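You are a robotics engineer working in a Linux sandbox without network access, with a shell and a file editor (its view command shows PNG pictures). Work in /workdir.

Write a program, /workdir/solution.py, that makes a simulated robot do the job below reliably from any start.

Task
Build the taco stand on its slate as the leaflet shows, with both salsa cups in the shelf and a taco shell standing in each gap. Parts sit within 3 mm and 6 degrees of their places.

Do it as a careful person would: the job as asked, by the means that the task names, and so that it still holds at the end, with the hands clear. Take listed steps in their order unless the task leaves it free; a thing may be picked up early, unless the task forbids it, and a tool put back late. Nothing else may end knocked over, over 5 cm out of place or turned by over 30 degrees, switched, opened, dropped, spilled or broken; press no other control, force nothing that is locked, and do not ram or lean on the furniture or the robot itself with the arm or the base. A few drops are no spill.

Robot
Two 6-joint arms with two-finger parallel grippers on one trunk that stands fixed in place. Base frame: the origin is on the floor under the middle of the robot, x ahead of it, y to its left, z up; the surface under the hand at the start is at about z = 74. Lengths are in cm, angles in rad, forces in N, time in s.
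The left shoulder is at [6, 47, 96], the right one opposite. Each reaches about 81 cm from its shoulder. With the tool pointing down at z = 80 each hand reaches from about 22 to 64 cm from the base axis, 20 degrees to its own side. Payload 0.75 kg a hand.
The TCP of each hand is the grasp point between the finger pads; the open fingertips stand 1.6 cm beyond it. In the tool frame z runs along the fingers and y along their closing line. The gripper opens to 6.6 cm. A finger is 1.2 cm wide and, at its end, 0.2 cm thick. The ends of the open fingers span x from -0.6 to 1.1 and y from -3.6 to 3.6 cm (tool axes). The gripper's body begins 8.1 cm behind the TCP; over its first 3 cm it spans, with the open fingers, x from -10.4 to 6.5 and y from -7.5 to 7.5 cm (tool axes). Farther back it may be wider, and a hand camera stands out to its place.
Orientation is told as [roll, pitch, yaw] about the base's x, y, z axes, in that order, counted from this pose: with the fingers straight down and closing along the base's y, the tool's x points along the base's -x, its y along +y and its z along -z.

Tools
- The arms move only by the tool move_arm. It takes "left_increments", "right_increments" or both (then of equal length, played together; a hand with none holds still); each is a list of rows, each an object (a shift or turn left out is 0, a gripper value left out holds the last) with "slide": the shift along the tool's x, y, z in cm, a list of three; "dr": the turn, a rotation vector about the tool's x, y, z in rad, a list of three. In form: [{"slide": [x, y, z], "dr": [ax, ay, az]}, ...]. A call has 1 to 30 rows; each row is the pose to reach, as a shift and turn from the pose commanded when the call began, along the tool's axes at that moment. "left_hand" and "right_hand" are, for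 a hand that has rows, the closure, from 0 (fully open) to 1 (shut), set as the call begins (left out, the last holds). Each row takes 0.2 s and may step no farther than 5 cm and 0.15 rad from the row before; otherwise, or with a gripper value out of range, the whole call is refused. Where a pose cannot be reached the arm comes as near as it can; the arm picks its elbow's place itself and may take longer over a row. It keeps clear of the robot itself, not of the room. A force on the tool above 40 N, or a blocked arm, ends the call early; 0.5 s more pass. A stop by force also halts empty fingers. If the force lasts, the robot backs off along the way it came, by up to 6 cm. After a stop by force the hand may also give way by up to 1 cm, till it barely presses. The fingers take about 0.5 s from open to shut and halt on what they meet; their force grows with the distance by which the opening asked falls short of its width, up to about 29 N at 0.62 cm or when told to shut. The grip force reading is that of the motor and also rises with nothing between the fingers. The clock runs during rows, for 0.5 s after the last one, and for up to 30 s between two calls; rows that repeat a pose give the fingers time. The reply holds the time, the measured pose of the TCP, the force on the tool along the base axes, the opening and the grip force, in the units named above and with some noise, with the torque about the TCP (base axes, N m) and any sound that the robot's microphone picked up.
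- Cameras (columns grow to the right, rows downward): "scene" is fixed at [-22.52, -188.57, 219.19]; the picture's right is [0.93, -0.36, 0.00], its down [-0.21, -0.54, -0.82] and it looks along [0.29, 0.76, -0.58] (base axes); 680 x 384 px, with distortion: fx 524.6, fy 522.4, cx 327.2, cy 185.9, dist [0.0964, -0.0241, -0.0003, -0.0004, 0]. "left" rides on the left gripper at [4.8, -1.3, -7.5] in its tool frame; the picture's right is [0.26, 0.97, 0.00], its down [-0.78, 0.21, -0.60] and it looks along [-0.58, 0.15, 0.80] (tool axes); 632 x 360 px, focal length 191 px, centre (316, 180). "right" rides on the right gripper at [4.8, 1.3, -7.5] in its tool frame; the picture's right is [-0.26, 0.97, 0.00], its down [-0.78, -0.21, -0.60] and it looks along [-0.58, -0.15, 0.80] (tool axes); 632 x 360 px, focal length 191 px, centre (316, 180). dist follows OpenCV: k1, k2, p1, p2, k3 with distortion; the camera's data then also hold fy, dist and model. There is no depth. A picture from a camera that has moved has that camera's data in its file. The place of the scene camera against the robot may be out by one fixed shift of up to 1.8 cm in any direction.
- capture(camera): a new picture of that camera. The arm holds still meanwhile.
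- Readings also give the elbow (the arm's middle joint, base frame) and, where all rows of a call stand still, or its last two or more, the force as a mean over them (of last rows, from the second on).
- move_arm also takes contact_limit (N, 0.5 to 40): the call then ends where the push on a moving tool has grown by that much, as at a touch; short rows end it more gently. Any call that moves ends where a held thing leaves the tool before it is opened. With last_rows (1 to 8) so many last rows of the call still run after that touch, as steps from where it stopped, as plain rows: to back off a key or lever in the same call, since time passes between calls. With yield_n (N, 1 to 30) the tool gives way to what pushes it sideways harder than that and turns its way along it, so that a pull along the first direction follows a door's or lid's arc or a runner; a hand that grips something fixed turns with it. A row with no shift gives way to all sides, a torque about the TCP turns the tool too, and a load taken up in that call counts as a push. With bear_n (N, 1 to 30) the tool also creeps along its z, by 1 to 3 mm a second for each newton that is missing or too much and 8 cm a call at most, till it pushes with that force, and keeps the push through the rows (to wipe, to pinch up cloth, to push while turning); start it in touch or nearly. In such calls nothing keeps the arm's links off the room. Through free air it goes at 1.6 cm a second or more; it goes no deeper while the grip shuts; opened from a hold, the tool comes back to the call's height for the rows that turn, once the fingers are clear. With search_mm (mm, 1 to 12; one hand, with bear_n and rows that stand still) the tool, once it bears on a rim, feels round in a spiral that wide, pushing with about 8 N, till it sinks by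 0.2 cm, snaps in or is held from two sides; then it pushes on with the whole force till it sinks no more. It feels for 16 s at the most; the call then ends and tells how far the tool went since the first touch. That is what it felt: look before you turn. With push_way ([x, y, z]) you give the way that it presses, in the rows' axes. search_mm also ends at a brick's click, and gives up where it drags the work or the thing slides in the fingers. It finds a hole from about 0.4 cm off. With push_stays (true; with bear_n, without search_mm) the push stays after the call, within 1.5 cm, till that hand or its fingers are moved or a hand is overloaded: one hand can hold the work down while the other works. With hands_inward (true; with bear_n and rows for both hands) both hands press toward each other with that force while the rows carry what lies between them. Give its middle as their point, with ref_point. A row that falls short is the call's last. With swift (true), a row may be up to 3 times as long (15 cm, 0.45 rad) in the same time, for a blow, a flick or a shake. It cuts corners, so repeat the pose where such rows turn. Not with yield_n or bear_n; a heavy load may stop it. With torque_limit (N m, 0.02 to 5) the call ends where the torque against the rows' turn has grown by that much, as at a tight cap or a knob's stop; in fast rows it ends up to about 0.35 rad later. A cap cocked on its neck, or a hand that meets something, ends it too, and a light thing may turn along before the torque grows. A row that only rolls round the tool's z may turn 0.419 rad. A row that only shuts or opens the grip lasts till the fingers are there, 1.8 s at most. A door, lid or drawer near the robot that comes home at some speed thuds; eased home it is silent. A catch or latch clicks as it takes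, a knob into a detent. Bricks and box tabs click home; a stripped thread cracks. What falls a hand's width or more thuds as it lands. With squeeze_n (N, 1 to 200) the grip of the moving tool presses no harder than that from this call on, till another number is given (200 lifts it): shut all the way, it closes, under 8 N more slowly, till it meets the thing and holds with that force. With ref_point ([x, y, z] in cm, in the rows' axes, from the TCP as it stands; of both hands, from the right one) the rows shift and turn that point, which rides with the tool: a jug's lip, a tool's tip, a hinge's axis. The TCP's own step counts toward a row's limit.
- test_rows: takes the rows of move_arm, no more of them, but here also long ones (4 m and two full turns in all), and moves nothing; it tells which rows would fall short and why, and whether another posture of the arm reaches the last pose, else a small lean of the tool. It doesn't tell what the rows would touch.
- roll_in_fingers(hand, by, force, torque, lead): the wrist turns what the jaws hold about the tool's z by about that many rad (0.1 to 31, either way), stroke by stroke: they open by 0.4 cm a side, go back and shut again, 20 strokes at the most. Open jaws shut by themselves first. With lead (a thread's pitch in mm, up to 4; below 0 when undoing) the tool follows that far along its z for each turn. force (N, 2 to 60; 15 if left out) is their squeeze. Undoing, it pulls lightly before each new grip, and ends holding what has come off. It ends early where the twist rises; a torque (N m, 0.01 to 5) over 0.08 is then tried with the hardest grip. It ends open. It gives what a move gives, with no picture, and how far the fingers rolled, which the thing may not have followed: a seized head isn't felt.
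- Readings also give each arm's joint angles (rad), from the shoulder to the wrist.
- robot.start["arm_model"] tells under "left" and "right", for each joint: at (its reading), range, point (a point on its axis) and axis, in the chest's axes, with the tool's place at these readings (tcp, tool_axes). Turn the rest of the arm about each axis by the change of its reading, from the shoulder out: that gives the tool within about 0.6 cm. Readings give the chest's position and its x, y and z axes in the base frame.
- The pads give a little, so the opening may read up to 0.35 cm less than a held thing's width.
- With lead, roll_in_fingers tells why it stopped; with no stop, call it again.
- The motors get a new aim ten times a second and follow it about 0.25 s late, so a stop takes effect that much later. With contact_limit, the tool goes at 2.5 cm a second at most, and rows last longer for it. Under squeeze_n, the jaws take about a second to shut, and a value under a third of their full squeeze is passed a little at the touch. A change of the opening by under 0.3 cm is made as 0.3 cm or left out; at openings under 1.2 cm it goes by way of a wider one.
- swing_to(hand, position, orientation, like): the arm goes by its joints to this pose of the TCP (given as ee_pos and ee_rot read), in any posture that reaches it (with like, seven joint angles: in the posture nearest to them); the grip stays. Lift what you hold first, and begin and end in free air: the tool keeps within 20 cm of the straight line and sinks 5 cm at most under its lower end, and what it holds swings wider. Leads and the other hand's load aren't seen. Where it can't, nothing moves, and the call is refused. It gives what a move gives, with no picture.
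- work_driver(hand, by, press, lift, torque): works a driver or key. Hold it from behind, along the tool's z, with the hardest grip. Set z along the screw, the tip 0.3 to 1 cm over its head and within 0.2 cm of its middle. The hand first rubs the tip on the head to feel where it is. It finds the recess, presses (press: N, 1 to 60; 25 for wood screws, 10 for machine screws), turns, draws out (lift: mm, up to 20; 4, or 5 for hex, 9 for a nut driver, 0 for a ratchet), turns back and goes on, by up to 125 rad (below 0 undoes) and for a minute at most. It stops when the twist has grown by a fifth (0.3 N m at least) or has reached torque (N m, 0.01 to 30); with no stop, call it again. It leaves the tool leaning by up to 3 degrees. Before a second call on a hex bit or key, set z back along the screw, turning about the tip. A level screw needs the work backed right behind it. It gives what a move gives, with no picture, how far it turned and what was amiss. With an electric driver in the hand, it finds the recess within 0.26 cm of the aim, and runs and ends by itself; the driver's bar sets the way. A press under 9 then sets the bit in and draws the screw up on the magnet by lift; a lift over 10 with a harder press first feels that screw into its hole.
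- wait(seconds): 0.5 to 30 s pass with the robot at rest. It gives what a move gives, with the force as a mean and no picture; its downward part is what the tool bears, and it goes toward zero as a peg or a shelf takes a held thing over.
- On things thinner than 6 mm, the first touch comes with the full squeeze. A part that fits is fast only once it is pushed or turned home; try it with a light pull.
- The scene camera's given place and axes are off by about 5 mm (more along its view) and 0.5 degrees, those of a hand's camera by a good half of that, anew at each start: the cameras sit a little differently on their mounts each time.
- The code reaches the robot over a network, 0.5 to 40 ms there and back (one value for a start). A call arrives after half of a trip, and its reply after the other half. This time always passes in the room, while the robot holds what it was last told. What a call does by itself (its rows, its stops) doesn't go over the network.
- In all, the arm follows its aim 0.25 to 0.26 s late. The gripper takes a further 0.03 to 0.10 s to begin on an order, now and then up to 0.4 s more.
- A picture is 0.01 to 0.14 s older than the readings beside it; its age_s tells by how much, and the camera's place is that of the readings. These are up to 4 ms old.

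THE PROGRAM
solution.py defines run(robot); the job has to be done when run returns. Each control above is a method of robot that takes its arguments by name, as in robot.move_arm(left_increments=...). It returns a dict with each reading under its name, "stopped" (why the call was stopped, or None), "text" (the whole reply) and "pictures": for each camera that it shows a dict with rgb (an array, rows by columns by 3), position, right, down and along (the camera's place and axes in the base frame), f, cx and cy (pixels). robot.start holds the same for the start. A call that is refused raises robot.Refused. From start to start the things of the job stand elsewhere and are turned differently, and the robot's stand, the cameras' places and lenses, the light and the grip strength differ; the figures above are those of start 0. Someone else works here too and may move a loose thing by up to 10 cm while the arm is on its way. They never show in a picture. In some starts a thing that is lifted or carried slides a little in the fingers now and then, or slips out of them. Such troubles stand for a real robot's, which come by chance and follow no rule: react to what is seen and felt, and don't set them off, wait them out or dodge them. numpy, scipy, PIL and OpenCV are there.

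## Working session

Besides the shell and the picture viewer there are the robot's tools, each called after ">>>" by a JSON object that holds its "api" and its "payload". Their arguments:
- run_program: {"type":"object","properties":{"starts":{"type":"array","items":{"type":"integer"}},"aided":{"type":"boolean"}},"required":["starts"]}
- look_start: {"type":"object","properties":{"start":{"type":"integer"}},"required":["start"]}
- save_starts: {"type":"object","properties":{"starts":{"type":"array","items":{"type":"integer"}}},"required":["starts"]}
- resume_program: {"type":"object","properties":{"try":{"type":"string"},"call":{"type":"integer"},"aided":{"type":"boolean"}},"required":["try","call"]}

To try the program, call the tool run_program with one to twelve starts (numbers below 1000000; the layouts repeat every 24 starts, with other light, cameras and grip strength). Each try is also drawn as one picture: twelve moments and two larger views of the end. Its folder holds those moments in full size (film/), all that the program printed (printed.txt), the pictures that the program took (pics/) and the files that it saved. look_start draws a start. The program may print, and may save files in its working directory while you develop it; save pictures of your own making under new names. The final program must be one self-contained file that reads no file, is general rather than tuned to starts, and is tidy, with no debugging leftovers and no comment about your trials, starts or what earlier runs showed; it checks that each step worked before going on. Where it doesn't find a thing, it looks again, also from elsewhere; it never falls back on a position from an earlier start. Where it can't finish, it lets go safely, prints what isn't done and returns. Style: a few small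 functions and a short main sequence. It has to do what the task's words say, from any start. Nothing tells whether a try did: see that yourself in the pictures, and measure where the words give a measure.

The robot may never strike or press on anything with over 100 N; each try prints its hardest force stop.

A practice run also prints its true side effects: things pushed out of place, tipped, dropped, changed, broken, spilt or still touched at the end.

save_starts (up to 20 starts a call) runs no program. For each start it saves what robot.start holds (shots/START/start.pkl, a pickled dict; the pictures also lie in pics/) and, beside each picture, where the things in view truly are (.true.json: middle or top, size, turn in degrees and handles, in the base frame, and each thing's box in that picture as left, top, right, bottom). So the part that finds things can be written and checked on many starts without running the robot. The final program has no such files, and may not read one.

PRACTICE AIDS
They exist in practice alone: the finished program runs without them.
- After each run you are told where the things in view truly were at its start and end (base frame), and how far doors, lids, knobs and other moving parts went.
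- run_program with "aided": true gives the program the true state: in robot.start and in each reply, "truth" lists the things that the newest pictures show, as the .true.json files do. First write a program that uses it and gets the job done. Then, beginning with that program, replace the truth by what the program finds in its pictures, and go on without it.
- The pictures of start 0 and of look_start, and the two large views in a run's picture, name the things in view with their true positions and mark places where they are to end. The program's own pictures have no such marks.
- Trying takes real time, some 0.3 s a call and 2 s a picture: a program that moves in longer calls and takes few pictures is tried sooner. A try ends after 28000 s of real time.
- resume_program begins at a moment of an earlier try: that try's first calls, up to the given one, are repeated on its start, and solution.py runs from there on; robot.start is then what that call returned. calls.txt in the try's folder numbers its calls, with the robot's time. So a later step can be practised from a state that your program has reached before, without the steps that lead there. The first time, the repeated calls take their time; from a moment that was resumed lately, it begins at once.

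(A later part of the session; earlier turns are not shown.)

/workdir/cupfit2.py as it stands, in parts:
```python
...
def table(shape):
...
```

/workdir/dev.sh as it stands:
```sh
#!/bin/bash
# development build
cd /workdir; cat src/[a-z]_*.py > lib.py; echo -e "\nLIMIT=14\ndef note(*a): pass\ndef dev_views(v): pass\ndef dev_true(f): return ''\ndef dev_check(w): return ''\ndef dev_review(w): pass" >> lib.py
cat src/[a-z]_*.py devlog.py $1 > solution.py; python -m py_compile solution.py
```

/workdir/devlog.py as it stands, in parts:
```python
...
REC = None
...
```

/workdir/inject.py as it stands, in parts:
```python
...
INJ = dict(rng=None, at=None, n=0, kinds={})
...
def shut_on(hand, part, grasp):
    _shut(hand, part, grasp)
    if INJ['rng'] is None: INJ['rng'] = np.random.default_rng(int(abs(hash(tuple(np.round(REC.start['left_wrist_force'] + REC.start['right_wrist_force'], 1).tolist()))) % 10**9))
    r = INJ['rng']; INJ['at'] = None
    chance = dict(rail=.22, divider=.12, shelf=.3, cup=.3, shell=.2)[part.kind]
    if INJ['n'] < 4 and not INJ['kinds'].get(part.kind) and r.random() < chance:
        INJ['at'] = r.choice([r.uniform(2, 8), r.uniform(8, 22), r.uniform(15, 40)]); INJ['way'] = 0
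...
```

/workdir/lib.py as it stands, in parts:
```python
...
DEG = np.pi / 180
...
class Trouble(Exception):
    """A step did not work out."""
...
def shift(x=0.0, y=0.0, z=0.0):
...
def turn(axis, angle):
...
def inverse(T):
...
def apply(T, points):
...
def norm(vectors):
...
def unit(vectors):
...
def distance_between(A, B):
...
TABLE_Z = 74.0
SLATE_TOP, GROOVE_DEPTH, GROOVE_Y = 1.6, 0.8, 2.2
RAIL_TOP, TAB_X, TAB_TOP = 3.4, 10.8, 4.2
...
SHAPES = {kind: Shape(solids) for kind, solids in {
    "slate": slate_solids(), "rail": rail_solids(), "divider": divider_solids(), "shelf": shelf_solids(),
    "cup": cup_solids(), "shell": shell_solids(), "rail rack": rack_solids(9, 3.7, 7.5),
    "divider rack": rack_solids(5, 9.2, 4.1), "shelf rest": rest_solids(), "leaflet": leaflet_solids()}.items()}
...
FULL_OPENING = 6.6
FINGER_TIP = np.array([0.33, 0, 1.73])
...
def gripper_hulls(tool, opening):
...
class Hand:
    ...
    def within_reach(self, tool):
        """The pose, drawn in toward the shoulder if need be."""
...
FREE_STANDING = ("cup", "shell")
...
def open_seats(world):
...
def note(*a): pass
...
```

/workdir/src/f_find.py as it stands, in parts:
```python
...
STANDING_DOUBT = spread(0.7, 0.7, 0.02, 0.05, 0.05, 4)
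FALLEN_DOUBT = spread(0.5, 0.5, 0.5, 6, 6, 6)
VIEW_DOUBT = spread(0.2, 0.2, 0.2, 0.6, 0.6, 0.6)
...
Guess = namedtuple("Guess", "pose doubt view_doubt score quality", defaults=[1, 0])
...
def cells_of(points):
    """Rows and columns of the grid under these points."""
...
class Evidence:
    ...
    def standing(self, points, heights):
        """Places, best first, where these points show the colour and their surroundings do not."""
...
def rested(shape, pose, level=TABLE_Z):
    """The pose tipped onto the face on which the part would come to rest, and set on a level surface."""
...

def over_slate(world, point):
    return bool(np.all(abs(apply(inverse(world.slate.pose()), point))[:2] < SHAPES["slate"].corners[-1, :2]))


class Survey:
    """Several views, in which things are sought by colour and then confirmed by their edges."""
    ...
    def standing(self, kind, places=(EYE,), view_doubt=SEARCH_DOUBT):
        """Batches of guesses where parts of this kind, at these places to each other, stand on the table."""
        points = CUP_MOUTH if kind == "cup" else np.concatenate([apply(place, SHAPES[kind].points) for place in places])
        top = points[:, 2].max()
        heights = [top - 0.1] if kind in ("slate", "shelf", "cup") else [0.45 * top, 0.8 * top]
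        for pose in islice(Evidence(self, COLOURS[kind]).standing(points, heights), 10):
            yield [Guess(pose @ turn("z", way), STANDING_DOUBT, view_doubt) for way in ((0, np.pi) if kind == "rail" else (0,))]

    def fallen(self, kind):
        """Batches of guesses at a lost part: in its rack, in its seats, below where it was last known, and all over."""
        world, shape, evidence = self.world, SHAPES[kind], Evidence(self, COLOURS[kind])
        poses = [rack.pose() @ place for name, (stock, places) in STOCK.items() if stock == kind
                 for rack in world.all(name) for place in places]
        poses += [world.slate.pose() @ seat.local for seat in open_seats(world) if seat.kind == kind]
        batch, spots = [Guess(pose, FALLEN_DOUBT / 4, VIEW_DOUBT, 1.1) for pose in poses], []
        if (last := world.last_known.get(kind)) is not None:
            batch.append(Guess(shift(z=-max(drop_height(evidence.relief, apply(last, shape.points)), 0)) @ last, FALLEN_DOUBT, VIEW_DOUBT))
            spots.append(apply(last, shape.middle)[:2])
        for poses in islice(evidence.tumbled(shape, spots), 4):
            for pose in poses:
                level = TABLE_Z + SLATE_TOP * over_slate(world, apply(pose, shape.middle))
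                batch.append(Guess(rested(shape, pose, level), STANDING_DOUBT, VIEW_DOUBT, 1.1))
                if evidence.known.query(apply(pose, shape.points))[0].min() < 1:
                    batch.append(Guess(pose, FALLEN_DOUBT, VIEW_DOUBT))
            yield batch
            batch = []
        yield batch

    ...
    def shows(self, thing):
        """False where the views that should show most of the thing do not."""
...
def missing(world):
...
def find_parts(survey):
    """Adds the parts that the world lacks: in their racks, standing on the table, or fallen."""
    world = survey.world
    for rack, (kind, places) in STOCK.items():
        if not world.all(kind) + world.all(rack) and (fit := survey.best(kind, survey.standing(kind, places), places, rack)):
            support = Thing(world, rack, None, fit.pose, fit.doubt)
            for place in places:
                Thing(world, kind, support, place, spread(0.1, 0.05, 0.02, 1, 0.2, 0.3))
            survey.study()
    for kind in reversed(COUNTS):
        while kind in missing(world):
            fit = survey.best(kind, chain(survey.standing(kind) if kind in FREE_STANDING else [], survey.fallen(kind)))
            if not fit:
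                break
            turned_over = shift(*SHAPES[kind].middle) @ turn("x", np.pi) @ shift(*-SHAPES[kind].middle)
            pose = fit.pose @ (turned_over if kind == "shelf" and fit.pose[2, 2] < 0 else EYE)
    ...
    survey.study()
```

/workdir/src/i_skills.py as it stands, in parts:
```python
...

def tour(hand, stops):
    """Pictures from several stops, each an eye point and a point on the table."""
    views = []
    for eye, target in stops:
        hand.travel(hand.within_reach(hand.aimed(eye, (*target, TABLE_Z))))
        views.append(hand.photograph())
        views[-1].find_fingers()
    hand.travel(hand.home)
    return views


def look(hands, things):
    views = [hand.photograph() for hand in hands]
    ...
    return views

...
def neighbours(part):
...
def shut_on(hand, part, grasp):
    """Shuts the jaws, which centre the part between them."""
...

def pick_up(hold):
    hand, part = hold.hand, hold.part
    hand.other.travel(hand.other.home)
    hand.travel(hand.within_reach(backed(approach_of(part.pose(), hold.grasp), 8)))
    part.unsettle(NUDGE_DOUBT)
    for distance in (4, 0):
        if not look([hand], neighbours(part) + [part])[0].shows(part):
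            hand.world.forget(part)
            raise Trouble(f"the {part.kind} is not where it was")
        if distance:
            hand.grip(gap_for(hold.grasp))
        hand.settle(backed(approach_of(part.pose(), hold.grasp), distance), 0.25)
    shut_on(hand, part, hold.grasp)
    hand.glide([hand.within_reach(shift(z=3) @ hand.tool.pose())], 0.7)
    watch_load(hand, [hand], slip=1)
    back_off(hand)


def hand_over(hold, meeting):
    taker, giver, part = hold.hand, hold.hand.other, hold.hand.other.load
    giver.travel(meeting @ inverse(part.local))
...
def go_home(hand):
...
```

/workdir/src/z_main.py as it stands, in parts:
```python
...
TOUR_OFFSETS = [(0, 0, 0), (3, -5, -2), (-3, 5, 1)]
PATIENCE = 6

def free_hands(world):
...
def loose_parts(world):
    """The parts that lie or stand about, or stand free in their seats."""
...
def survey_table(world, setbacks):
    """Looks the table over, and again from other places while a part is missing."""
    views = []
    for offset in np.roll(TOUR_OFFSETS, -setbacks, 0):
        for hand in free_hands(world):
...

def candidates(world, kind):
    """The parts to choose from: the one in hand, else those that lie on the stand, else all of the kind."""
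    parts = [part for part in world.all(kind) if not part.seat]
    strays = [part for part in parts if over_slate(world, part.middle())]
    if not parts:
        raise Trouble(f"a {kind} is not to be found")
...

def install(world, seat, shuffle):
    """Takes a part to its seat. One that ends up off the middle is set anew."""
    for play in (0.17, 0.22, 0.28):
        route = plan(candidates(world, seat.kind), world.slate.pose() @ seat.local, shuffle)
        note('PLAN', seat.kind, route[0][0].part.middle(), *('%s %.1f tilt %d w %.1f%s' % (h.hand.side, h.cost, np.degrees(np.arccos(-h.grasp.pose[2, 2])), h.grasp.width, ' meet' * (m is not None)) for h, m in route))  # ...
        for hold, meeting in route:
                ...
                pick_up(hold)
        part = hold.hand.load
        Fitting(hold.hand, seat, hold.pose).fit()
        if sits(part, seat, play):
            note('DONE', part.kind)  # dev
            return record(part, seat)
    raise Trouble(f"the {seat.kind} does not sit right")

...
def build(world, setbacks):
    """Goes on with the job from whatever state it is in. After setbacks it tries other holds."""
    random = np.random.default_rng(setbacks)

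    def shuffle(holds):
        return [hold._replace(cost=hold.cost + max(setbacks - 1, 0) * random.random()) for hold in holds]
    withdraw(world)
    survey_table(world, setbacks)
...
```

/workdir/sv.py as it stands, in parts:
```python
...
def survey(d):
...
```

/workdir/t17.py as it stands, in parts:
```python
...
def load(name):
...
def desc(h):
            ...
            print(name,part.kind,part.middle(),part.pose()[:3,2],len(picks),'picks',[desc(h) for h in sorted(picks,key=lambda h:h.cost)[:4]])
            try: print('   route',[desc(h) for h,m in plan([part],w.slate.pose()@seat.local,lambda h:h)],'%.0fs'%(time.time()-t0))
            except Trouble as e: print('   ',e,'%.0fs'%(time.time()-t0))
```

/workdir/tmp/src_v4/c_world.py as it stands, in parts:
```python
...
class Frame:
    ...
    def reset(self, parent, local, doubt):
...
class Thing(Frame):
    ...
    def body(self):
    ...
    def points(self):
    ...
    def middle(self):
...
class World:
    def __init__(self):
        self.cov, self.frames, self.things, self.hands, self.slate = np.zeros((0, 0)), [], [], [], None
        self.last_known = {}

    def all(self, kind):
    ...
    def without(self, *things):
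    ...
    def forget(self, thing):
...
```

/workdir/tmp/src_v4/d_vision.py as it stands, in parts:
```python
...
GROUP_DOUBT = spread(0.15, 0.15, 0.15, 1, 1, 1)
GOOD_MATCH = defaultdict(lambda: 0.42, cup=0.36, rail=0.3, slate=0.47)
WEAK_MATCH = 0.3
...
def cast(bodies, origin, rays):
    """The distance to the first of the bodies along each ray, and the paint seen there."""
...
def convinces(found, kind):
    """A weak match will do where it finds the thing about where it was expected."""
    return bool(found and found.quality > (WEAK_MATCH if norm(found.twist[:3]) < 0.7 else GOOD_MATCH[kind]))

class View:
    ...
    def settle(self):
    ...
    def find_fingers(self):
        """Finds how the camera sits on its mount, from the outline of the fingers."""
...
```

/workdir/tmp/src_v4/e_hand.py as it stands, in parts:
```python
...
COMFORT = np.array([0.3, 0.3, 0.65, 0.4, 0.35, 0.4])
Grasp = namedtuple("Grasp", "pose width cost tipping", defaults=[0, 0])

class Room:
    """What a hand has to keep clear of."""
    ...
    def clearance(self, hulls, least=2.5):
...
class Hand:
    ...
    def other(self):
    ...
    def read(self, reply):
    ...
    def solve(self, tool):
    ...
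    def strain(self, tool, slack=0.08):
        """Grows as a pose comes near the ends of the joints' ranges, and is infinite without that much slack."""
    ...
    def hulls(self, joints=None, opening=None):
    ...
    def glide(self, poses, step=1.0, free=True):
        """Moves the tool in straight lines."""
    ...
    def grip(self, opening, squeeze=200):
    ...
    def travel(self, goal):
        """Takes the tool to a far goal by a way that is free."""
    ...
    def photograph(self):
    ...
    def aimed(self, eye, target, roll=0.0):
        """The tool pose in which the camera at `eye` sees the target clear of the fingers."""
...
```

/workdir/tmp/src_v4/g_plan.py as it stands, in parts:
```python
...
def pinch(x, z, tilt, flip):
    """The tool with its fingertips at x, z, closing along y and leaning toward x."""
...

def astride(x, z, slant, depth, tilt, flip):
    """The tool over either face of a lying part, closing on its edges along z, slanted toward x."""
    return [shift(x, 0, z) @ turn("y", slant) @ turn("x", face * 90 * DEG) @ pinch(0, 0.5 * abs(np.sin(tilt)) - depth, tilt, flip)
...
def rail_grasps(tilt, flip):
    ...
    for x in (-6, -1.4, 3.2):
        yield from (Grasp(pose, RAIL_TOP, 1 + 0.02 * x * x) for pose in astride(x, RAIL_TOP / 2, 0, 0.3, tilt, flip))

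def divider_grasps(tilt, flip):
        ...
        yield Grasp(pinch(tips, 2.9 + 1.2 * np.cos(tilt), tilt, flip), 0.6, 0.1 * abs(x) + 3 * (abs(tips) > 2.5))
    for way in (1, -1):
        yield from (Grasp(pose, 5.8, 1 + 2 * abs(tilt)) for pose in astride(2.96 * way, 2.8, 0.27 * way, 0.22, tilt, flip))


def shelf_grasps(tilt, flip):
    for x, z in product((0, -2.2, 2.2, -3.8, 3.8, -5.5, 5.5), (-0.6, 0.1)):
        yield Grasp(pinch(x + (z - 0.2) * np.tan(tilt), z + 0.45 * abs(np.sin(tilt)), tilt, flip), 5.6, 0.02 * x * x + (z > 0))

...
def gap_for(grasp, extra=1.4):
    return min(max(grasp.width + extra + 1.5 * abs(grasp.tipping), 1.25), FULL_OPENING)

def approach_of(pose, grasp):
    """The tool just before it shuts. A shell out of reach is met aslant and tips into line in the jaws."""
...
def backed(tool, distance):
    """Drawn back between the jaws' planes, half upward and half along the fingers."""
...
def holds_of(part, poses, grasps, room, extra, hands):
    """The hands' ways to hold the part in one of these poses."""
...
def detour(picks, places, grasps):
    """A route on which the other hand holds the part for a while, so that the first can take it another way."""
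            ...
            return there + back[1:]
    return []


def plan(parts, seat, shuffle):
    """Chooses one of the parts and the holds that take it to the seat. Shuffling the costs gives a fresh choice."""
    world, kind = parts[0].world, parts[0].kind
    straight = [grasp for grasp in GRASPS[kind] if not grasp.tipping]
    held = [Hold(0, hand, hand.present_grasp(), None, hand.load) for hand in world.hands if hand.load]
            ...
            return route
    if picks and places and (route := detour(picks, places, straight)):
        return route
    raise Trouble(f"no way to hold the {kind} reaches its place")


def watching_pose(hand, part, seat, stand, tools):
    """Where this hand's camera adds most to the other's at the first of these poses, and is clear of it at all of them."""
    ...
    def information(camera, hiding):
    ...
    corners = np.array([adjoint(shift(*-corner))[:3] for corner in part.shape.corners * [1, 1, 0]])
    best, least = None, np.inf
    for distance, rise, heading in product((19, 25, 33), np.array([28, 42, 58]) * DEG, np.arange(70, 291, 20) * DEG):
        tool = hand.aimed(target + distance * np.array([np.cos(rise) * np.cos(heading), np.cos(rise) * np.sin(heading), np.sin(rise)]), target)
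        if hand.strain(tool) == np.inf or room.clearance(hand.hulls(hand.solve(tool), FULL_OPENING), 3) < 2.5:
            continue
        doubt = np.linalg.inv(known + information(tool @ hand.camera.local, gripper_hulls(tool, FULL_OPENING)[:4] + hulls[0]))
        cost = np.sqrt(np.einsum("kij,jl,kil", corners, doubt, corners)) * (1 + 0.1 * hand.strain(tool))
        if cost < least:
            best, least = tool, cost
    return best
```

View /workdir/tmp/ov.png

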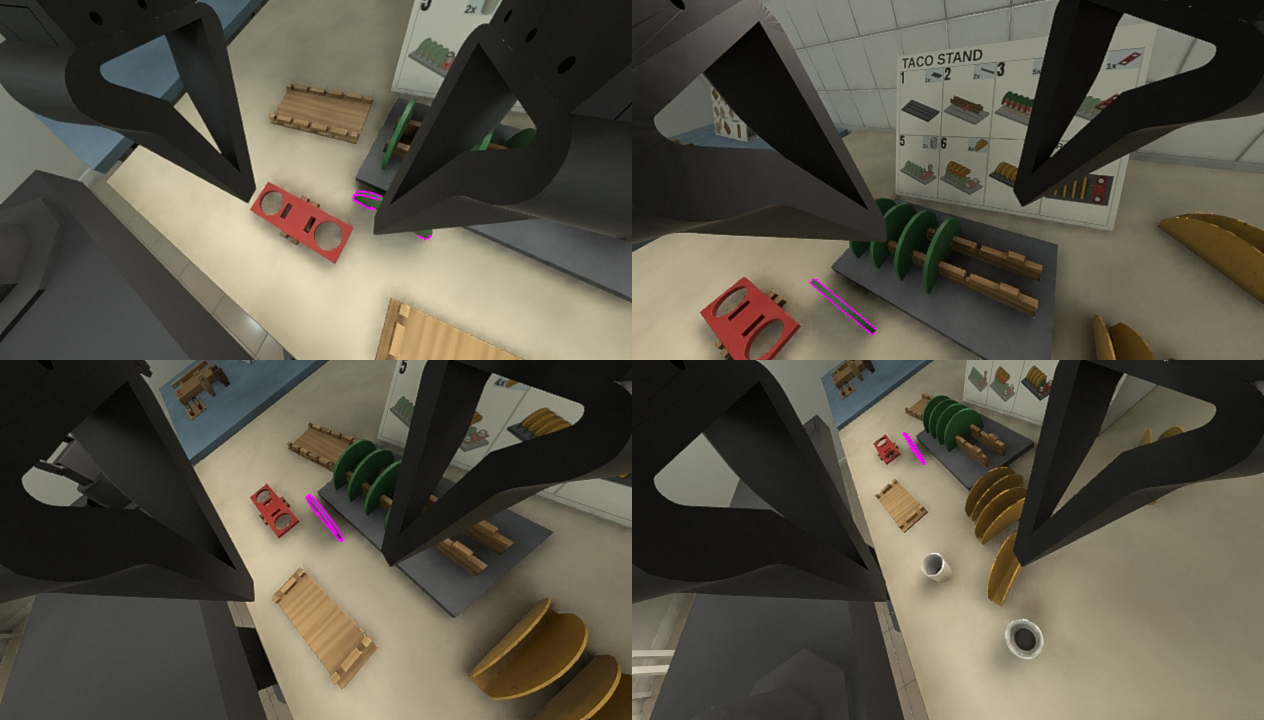

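```bash
cd /workdir && export OMP_NUM_THREADS=1 && cp -r src tmp/src_v5 && python - <<'E'
def sub(p,*pairs):
    s=open(p).read()
    for a,b in pairs:
        assert s.count(a)==1,(p,a,s.count(a))
        s=s.replace(a,b)
    open(p,'w').write(s)
sub('src/d_vision.py',
('cup=0.36, rail=0.3, slate=0.47)','cup=0.36, rail=0.28, slate=0.47)'),
('''    return bool(found and found.quality > (WEAK_MATCH if norm(found.twist[:3]) < 0.7 else GOOD_MATCH[kind]))''',
 '''    weak = min(WEAK_MATCH, 0.82 * GOOD_MATCH[kind])
    return bool(found and found.quality > (weak if norm(found.twist[:3]) < 0.7 else GOOD_MATCH[kind]))'''))
sub('src/c_world.py',
('''        self.last_known = {}
''','''        self.last_known, self.at_work = {}, None
'''))
sub('src/f_find.py',
('''        batch, spots = [Guess(pose, FALLEN_DOUBT / 4, VIEW_DOUBT, 1.1) for pose in poses], []''',
 '''        batch, spots = [Guess(pose, FALLEN_DOUBT / 4, VIEW_DOUBT, 1.5) for pose in poses], []'''),
('''                level = TABLE_Z + SLATE_TOP * over_slate(world, apply(pose, shape.middle))
                batch.append(Guess(rested(shape, pose, level), STANDING_DOUBT, VIEW_DOUBT, 1.1))
                if evidence.known.query(apply(pose, shape.points))[0].min() < 1:
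                    batch.append(Guess(pose, FALLEN_DOUBT, VIEW_DOUBT))
''','''                flat = [rested(shape, pose, level) for level in {TABLE_Z, evidence.relief[cells_of(apply(pose, shape.middle))]}]
                propped = [lie for lie in [pose] + flat if evidence.known.query(apply(lie, shape.points))[0].min() < 1]
                batch += [Guess(lie, STANDING_DOUBT, VIEW_DOUBT, 1.1) for lie in flat] + [Guess(lie, FALLEN_DOUBT, VIEW_DOUBT) for lie in propped]
'''),
('''            yield [Guess(pose @ turn("z", way), STANDING_DOUBT, view_doubt) for way in ((0, np.pi) if kind == "rail" else (0,))]''',
 '''            yield [Guess(pose @ turn("z", way), STANDING_DOUBT, view_doubt, 1.1) for way in ((0, np.pi) if kind == "rail" else (0,))]'''),
('''            fit = survey.best(kind, chain(survey.standing(kind) if kind in FREE_STANDING else [], survey.fallen(kind)))
''','''            upright, fallen = survey.standing(kind), survey.fallen(kind)
            fit = survey.best(kind, chain(upright, fallen) if kind in FREE_STANDING else chain([sum(upright, next(fallen))], fallen))
'''),
('''def over_slate(world, point):
    return bool(np.all(abs(apply(inverse(world.slate.pose()), point))[:2] < SHAPES["slate"].corners[-1, :2]))


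''',''))
sub('src/e_hand.py',
('Grasp = namedtuple("Grasp", "pose width cost tipping", defaults=[0, 0])',
 'Grasp = namedtuple("Grasp", "pose width cost tipping plunge leeway", defaults=[0, 0, 0, np.inf])'))
sub('src/g_plan.py',
('''def astride(x, z, slant, depth, tilt, flip):
    """The tool over either face of a lying part, closing on its edges along z, slanted toward x."""''',
'''def astride(x, z, slant, depth, tilt, flip):
    """The tool over either face of a lying part, closing on its edges along z, or slanted toward x."""'''),
('''        yield from (Grasp(pose, RAIL_TOP, 1 + 0.02 * x * x) for pose in astride(x, RAIL_TOP / 2, 0, 0.3, tilt, flip))''',
 '''        yield from (Grasp(pose, RAIL_TOP, 1 + 0.02 * x * x, plunge=0.25) for pose in astride(x, RAIL_TOP / 2, 0, 0.2, tilt, flip))'''),
('''    for way in (1, -1):
        yield from (Grasp(pose, 5.8, 1 + 2 * abs(tilt)) for pose in astride(2.96 * way, 2.8, 0.27 * way, 0.22, tilt, flip))
''','''    for x, width in ((0, 3.48), (-4.13, 2.94), (4.13, 2.94)) if abs(tilt) < 0.8 else ():
        for pose in astride(x, 0.45 + 0.4 * np.tan(tilt) * (tilt < 0), 90 * DEG, 0.1, tilt, flip):
            yield Grasp(pose, width, 1 + 0.1 * abs(x) + abs(tilt), plunge=0.3, leeway=0.68)
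'''),
('''    for x, z in product((0, -2.2, 2.2, -3.8, 3.8, -5.5, 5.5), (-0.6, 0.1)):
        yield Grasp(pinch(x + (z - 0.2) * np.tan(tilt), z + 0.45 * abs(np.sin(tilt)), tilt, flip), 5.6, 0.02 * x * x + (z > 0))''',
'''    for x, (z, plunge) in product((0, -2.2, 2.2, -3.8, 3.8, -5.5, 5.5), ((-0.6, 0), (0.2, 0.25))):
        pose = pinch(x + (z - 0.2) * np.tan(tilt), z + 0.45 * abs(np.sin(tilt)), tilt, flip)
        yield Grasp(pose, 5.6, 0.02 * x * x + 4 * plunge, plunge=plunge)'''),
('''    return min(max(grasp.width + extra + 1.5 * abs(grasp.tipping), 1.25), FULL_OPENING)''',
 '''    return min(max(grasp.width + min(extra, grasp.leeway) + 1.5 * abs(grasp.tipping), 1.25), FULL_OPENING)'''),
('''def watching_pose(''','''def bearing(rise, heading):
    return np.array([np.cos(rise) * np.cos(heading), np.cos(rise) * np.sin(heading), np.sin(rise)])


def viewpoints(hand, target, room):
    """Free tool poses all round a target, with the camera aimed at it."""
    for distance, rise, heading in product((19, 25, 33), np.array([28, 42, 58]) * DEG, np.arange(70, 291, 20) * DEG):
        tool = hand.aimed(target + distance * bearing(rise, heading), target)
        if hand.strain(tool) < np.inf and room.clearance(hand.hulls(hand.solve(tool), FULL_OPENING), 3) > 2.5:
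            yield tool


def watching_pose('''),
('''    best, least = None, np.inf
    for distance, rise, heading in product((19, 25, 33), np.array([28, 42, 58]) * DEG, np.arange(70, 291, 20) * DEG):
        tool = hand.aimed(target + distance * np.array([np.cos(rise) * np.cos(heading), np.cos(rise) * np.sin(heading), np.sin(rise)]), target)
        if hand.strain(tool) == np.inf or room.clearance(hand.hulls(hand.solve(tool), FULL_OPENING), 3) < 2.5:
            continue
        doubt = np.linalg.inv(known + information(tool @ hand.camera.local, gripper_hulls(tool, FULL_OPENING)[:4] + hulls[0]))
        cost = np.sqrt(np.einsum("kij,jl,kil", corners, doubt, corners)) * (1 + 0.1 * hand.strain(tool))
        if cost < least:
            best, least = tool, cost
    return best
''','''
    def cost(tool):
        doubt = np.linalg.inv(known + information(tool @ hand.camera.local, gripper_hulls(tool, FULL_OPENING)[:4] + hulls[0]))
        return np.sqrt(np.einsum("kij,jl,kil", corners, doubt, corners)) * (1 + 0.1 * hand.strain(tool))
    return min(viewpoints(hand, target, room), key=cost, default=None)
'''),
('''    raise Trouble(f"no way to hold the {kind} reaches its place")
''','''    return []
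'''))
sub('src/i_skills.py',
('''def look(hands, things):''','''def look_round(hands, spot):
    """Close pictures of a spot on the table from several sides."""
    target, views = np.r_[spot[:2], TABLE_Z + 2], []
    options = [(hand, tool) for hand in hands for tool in viewpoints(hand, target, hand.room())]
    for eye in [target + 22 * bearing(50 * DEG, heading * DEG) for heading in (90, 150, 210, 270)] if options else []:
        hand, tool = min(options, key=lambda option: norm(apply(option[1], option[0].camera.local[:3, 3]) - eye))
        go_home(hand.other)
        hand.travel(tool)
        views.append(hand.photograph())
        views[-1].find_fingers()
    for hand in hands:
        go_home(hand)
    return views


def look(hands, things):'''),
('''def pick_up(hold):
    hand, part = hold.hand, hold.part
    hand.other.travel(hand.other.home)
''','''def reach_for(hold):
    """Brings the open jaws to a part, looking at it on the way. Beside a flat part the tips go down to the ground."""
    hand, part = hold.hand, hold.part
    go_home(hand.other)
'''),
('''    for distance in (4, 0):
        if not look([hand], neighbours(part) + [part])[0].shows(part):
            hand.world.forget(part)
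            raise Trouble(f"the {part.kind} is not where it was")
        if distance:
            hand.grip(gap_for(hold.grasp))
        hand.settle(backed(approach_of(part.pose(), hold.grasp), distance), 0.25)
    shut_on(hand, part, hold.grasp)
''','''    for distance in (4, 0):
        if not look([hand], neighbours(part) + [part])[0].shows(part):
            raise Trouble(f"the {part.kind} is not where it was")
        if distance:
            hand.grip(gap_for(hold.grasp))
        hand.settle(backed(approach_of(part.pose(), hold.grasp), distance + 2.5 * hold.grasp.plunge), 0.25)
    if hold.grasp.plunge:
        hand.glide([backed(approach_of(part.pose(), hold.grasp), -hold.grasp.plunge)], 0.25)


def pick_up(hold):
    hand = hold.hand
    reach_for(hold)
    shut_on(hand, hold.part, hold.grasp)
'''),
('''def hand_over(hold, meeting):''','''def drag(part):
    """Draws a part that offers no hold out into the open, under the fingertips."""
    world, room, high_up = part.world, Room(part.world.without(part)), part.middle() + [0, 0, 50]
    rays = unit(apply(part.pose(), part.shape.middle + np.outer([0, -0.3, 0.3], [part.shape.radius, 0, 0])) - high_up)
    touches = [Grasp(inverse(part.pose()) @ shift(*high_up + distance * ray) @ turn("z", heading) @ pinch(0, 0, tilt, 0), 0, 40 * norm(ray[:2]), plunge=0.7)
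               for ray, distance in zip(rays, cast([part.body()], high_up, rays)[0]) if distance < np.inf
               for heading, tilt in product(np.arange(0, 360, 30) * DEG, (0, 0.3, 0.6))]
    holds = holds_of(part, [part.pose()], touches, room, 0, world.hands) if touches else []
    others = cKDTree(np.concatenate(room.clouds))
    ways = sorted((length * bearing(0, heading) for length, heading in product((3, 6), np.arange(0, 360, 20) * DEG)),
                  key=lambda way: -sum(others.query(part.points()[::5] + share * way)[0].clip(0, 3).mean() for share in (0.3, 0.6, 1)))
    for way, hold in product(ways, sorted(holds, key=lambda hold: hold.cost)[:20]):
        if holds_of(part, [shift(*way) @ part.pose()], [hold.grasp], room, 0, [hold.hand]):
            note('DRAG', part.kind, hold.hand.side, part.middle(), way)  # dev
            reach_for(hold)
            hold.hand.glide([shift(*way) @ backed(part.pose() @ hold.grasp.pose, -hold.grasp.plunge)], 0.4, free=False)
            note('  dragged', hold.hand.force, hold.hand.tool.pose()[:3, 3] - (shift(*way) @ part.pose() @ hold.grasp.pose)[:3, 3])  # dev
            part.reset(None, shift(*way) @ part.pose(), STANDING_DOUBT)
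            return hold.hand.glide([backed(hold.hand.tool.pose(), 4)], 0.7)


def hand_over(hold, meeting):'''))
sub('src/z_main.py',
('''    """Looks the table over, and again from other places while a part is missing."""
    views = []
''','''    """Looks closely where a part was lost, then all over the table, and again from other places while one is missing."""
    if world.at_work in world.without(*(hand.load for hand in world.hands)):
        world.forget(world.at_work)
    views = [view for kind in missing(world) if kind in world.last_known
             for view in look_round(free_hands(world), apply(world.last_known[kind], SHAPES[kind].middle))]
'''),
('''    """The parts to choose from: the one in hand, else those that lie on the stand, else all of the kind."""
    parts = [part for part in world.all(kind) if not part.seat]
    strays = [part for part in parts if over_slate(world, part.middle())]
''','''    """The parts to choose from: the one in hand, else one that has gone astray, else all of the kind."""
    parts = [part for part in world.all(kind) if not part.seat]
    strays = [part for part in parts if astray(part)][:1]
'''),
('''def candidates(world, kind):''','''def astray(part):
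    """Whether a part has left its rack, has fallen over, or is on the stand but not in a seat."""
    if part.kind in FREE_STANDING:
        return part.pose()[2, 2] < 0.98 or part.pose()[2, 3] > TABLE_Z + 0.5
    return part.parent is None or part.parent is part.world.slate


def candidates(world, kind):'''),
('''def install(world, seat, shuffle):
    """Takes a part to its seat. One that ends up off the middle is set anew."""
    for play in (0.17, 0.22, 0.28):
        route = plan(candidates(world, seat.kind), world.slate.pose() @ seat.local, shuffle)
''','''def install(world, seat, setbacks):
    """Takes a part to its seat. One that ends up off the middle is set anew."""
    for play in (0.17, 0.22, 0.28):
        parts = candidates(world, seat.kind)
        route = plan(parts, world.slate.pose() @ seat.local, max(setbacks - 1, 0))
        part = world.at_work = route[0][0].part if route else parts[0]
        if part in loose_parts(world) and astray(part) and (setbacks >= 2 and not route or setbacks == 4):
            drag(part)
            raise Trouble(f"the {part.kind} lay too close to other things")
        if not route:
            raise Trouble(f"no way to hold the {part.kind} reaches its place")
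'''),
('''        part = hold.hand.load
''',''),
('''            note('DONE', part.kind)  # dev
''','''            note('DONE', part.kind)  # dev
            world.at_work = None
'''),
('''    """Goes on with the job from whatever state it is in. After setbacks it tries other holds."""
    random = np.random.default_rng(setbacks)

    def shuffle(holds):
        return [hold._replace(cost=hold.cost + max(setbacks - 1, 0) * random.random()) for hold in holds]
''','''    """Goes on with the job from whatever state it is in."""
'''),
('install(world, seat, shuffle)','install(world, seat, setbacks)'),
('PATIENCE = 6','PATIENCE = 8'))
sub('src/g_plan.py',
('''def plan(parts, seat, shuffle):
    """Chooses one of the parts and the holds that take it to the seat. Shuffling the costs gives a fresh choice."""
    world, kind = parts[0].world, parts[0].kind
''','''def plan(parts, seat, whim):
    """Chooses one of the parts and the holds that take it to the seat. The whim shakes up the costs, for a fresh choice."""
    def shuffle(holds):
        return [hold._replace(cost=hold.cost + whim * np.random.random()) for hold in holds]
    world, kind = parts[0].world, parts[0].kind
'''),
('''    if picks and places and (route := detour(picks, places, straight)):
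        return route
    return []
''','''    return detour(picks, places, straight) if picks and places else []
'''))
E
sed -i 's/lambda h:h)/0)/' t17.py t9.py; cat t9.py | head -30; ./dev.sh; python t17.py 019_start122 019_start122_413 019_start126 019_start128 019_start131 019_start132 138
```

```text
# offline planning on true layouts
from sv import *
import time,sys
def scene(n):
    r=type('R',(),{})(); r.start=pickle.load(open(f'shots/{n}/start.pkl','rb')); w=World(); H=[Hand(r,w,s) for s in('left','right')]
    for h in H: h.assume(h.solve(h.home),6.6)
    TT=true_things(tr.truth(n)); Z=np.zeros((6,6)); T=[T for k,T in TT if k=='slate'][0]
    slate=w.slate=Thing(w,'slate',None,T@turn('z',np.pi*(T[1,0]>0)),Z)
    for rack,(kind,places) in STOCK.items():
        Ts=[T for k,T in TT if k==kind]; C=Ts[0].copy(); C[:3,3]=np.mean([T[:3,3] for T in Ts],0); C[2,3]=74
        r=Thing(w,rack,None,C,Z)
        for p in places: Thing(w,kind,r,p,Z)
    for k,T in TT:
        if k in('cup','shell'): Thing(w,k,None,T,Z)
    return w,H,slate
def desc(h):
    T=(EYE if h.pose is None else h.pose)@h.grasp.pose; return '%s%.0f%s%s'%(h.hand.side[0],np.degrees(np.arccos(-T[2,2])),'/%.1f'%h.cost if h.cost>2 else '','t%.2f'%h.grasp.tipping if h.grasp.tipping else '')
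if __name__=='__main__':
  for n in eval(sys.argv[1]):
    w,H,slate=scene(n); t0=time.time(); out=[]
    for kind,local in SEATS:
        seat=slate.pose()@local; loose=[t for t in w.all(kind) if t.parent is not slate]
        if not loose: out.append('MISSING'); continue
        try:
            R=plan(loose,seat,0); a=R[0][0]; out.append(kind[:1]+':'+''.join(('>' if m is not None else '=' if k else '')+desc(h) for k,(h,m) in enumerate(R)))
            a.part.reset(slate,local,np.zeros((6,6)))
        except Trouble as e: out.append(kind+' FAIL'); loose[0].reset(slate,local,np.zeros((6,6)))
    print(n,'%.0fs'%(time.time()-t0),' '.join(out),flush=True)
019_start122 divider [ 54.24 -27.78  75.07] [ 0.48 -0.85 -0.23] 28 picks ['r14 w2.9/1.8', 'r14 w2.9/2.0', 'r5 w2.9/2.1', 'r29 w2.9/2.1']
   route ['r14 w2.9/1.8', 'l15 w0.6/0.0', 'r62 w0.6/4.1'] 0s
019_start122_413 divider [ 47.78 -19.88  75.86] [-0.74 -0.68 -0.  ] 5 picks ['r15 w3.5/2.4', 'r0 w3.5/2.8', 'r15 w2.9/2.8', 'r0 w2.9/3.2']
   route ['r15 w3.5/2.4', 'l15 w0.6/0.0', 'r62 w0.6/4.1'] 0s
019_start126 divider [37.72 -1.47 74.28] [ 0.99 -0.12 -0.  ] 40 picks ['r0 w3.5/2.5', 'r0 w3.5/2.5', 'l0 w2.9/2.6', 'l0 w2.9/2.6']
   route ['l0 w2.9/2.6', 'r30 w0.6/0.2'] 0s
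019_start128 shell [ 36.29 -35.61  76.17] [-0.37 -0.71  0.61] 321 picks ['r47 w0.2/0.1', 'r47 w0.2/0.1', 'r53 w0.2/0.2', 'r53 w0.2/0.2']
   route ['r47 w0.2/0.1', 'r16 w0.2/1.3'] 0s
019_start131 rail [41.69 -0.8  74.37] [-0.85  0.01  0.52] 0 picks []
   route [] 0s
019_start132 shelf [ 33.2  -13.96  74.53] [ 0.03 -0.09  1.  ] 0 picks []
   route [] 0s
138 divider [41.56  3.79 77.4 ] [-0.  0.  1.] 59 picks ['l15 w0.6/0.0', 'l15 w0.6/0.0', 'l0 w0.6/0.1', 'l30 w0.6/0.2']
   route ['r30 w0.6/0.2', 'r30 w0.6/0.2'] 0s
```

```bash
cd /workdir && export OMP_NUM_THREADS=1 && cat > sub.py <<'E'
def sub(p,*pairs):
    s=open(p).read()
    for a,b in pairs:
        assert s.count(a)==1,(p,a,s.count(a))
        s=s.replace(a,b)
    open(p,'w').write(s)
E
python - <<'E'
from sub import sub
sub('src/z_main.py',
('''        if part in loose_parts(world) and astray(part) and (setbacks >= 2 and not route or setbacks == 4):
            drag(part)
            raise Trouble(f"the {part.kind} lay too close to other things")
        if not route:
''','''        if not route:
            if setbacks >= 2 and part in loose_parts(world) and astray(part):
                drag(part)
'''))
sub('src/i_skills.py',
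('''def tour(hand, stops):
    """Pictures from several stops, each an eye point and a point on the table."""
    views = []
    for eye, target in stops:
        hand.travel(hand.within_reach(hand.aimed(eye, (*target, TABLE_Z))))
        views.append(hand.photograph())
        views[-1].find_fingers()
    hand.travel(hand.home)
    return views
''','''def view_from(hand, tool):
    go_home(hand.other)
    hand.travel(tool)
    view = hand.photograph()
    view.find_fingers()
    return view


def tour(hand, stops):
    """Pictures from several stops, each an eye point and a point on the table."""
    views = [view_from(hand, hand.within_reach(hand.aimed(eye, (*target, TABLE_Z)))) for eye, target in stops]
    go_home(hand)
    return views
'''),
('''    target, views = np.r_[spot[:2], TABLE_Z + 2], []
    options = [(hand, tool) for hand in hands for tool in viewpoints(hand, target, hand.room())]
    for eye in [target + 22 * bearing(50 * DEG, heading * DEG) for heading in (90, 150, 210, 270)] if options else []:
        hand, tool = min(options, key=lambda option: norm(apply(option[1], option[0].camera.local[:3, 3]) - eye))
        go_home(hand.other)
        hand.travel(tool)
        views.append(hand.photograph())
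        views[-1].find_fingers()
    for hand in hands:
        go_home(hand)
    return views
''','''    target = np.r_[spot[:2], TABLE_Z + 2]
    options = [(hand, tool) for hand in hands for tool in viewpoints(hand, target, hand.room())]
    eyes = [target + 22 * bearing(50 * DEG, np.random.normal(heading, 10) * DEG) for heading in (90, 150, 210, 270) if options]
    return [view_from(*min(options, key=lambda option: distance_between(option[1] @ option[0].camera.local, shift(*eye))))
            for eye in eyes]
'''),
('''-hold.grasp.plunge)], 0.25)''','''-hold.grasp.plunge)], 0.25, free=False)'''))
sub('inject.py',
("chance = dict(rail=.22, divider=.12, shelf=.3, cup=.3, shell=.2)[part.kind]\n    if INJ['n'] < 4 and",
 "chance = dict(rail=.22, divider=.12, shelf=.3, cup=.3, shell=.2)[part.kind] * (1 if tuple(REC.start['left_wrist_force']) in OLD else 1.8)\n    if INJ['n'] < 4 and"))
import pickle
old=[tuple(pickle.load(open(f'runs/019_start{n}/log.pkl','rb'))[0][2]['left_wrist_force']) for n in (122,126,128,131,132)]
open('inject.py','a').write('OLD = %r\n'%old); print(old)
sub('t9.py',("R=plan(loose,seat,0); a=R[0][0];","R=plan(loose,seat,0)\n            if not R: raise Trouble\n            a=R[0][0];"))
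E
./dev.sh; cat > t20.py <<'E'
from t17 import *
class Stop(Exception): pass
def rf(h): print(desc(h),(h.pose@h.grasp.pose@shift(*FINGER_TIP))[:3,3]); raise Stop
lib.reach_for=rf; lib.note=print
for name in sys.argv[1:]:
    w=load(name); seat=open_seats(w)[0]; part=candidates(w,seat.kind)[0] if 0 else [p for p in w.all(seat.kind) if not p.seat][-1]; t0=time.time()
    try: drag(part); print('none')
    except Stop: pass
    print(time.time()-t0)
E
python t20.py 019_start131 019_start132 019_start126 019_start122; cat fake.py | head -40
```

```text
[(-0.8, 0.2, 0.8), (0.9, -0.3, -0.1), (-0.2, -0.2, 0.4), (0.3, -0.5, 0.3), (-0.6, -0.6, -1.1)]
DRAG rail right [41.69 -0.8  74.37] [-2.3  -1.93  0.  ]
r17 w0.0/0.2 [41.69 -0.8  74.84]
0.09322166442871094
DRAG shelf right [ 33.2  -13.96  74.53] [ 3.  -5.2  0. ]
rnan w0.0/0.0 [ 33.2  -13.96  74.93]
0.05113554000854492
DRAG divider right [37.72 -1.47 74.28] [-5.64  2.05  0.  ]
rnan w0.0/0.6 [37.72 -1.47 74.58]
0.17322397232055664
DRAG divider right [ 54.24 -27.78  75.07] [-3.  -5.2  0. ]
r0 w0.0/0.0 [ 54.24 -27.78  75.38]
0.11289310455322266
# kinematic stand-in for quick syntax checks
import pickle, numpy as np, sys
import solution as S
class Fake:
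    class Refused(Exception): pass
    replay=True
    def __init__(s,i=0):
        s.start=pickle.load(open(f'shots/{i}/start.pkl','rb')); s.r=dict(s.start); s.T={k:S.tool_reading(s.start,k) for k in('left','right')}
    def move_arm(s,**kw):
        for k in s.T:
            rows=kw.get(k+'_increments')
            if rows:
                last=np.eye(4); assert len(rows)<=30
                for r in rows:
                    D=S.from_twist(np.r_[r['slide'],r['dr']]); t=S.to_twist(S.inverse(last)@D); last=D
                    assert S.norm(t[:3])<5 and S.norm(t[3:])<.15,t
                s.T[k]=s.T[k]@D; s.r['time_s']+=.5+.2*len(rows)
                s.r[k+'_ee_pos']=s.T[k][:3,3]; s.r[k+'_ee_rot']=S.Rotation.from_matrix((s.T[k]@S.TOOL_DOWN)[:3,:3]).as_euler('xyz')
        return {**s.r,'pictures':None}
    def capture(s,camera): return {'pictures':{camera:s.start['pictures'][camera]}}
if __name__=="__main__": S.OFFLINE=True; S.run(Fake())/workdir/t17.py:12: RuntimeWarning: invalid value encountered in arccos
  T=(EYE if h.pose is None else h.pose)@h.grasp.pose; return '%s%.0f w%.1f/%.1f'%(h.hand.side[0],np.degrees(np.arccos(-T[2,2])),h.grasp.width,h.cost)
```

```bash
cd /workdir && export OMP_NUM_THREADS=1 && ./dev.sh inject.py && timeout 500 python fake.py 2>&1 | tail -5
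```

```text
[236 354s] seek slate None
Setback: the slate is not to be seen
[236 354s] TROUBLE the slate is not to be seen
Not done: rail, rail, divider, divider, divider, divider, divider, shelf, cup, cup, shell, shell, shell, shell
calls 239 wall 21 sim 356 done 0
```

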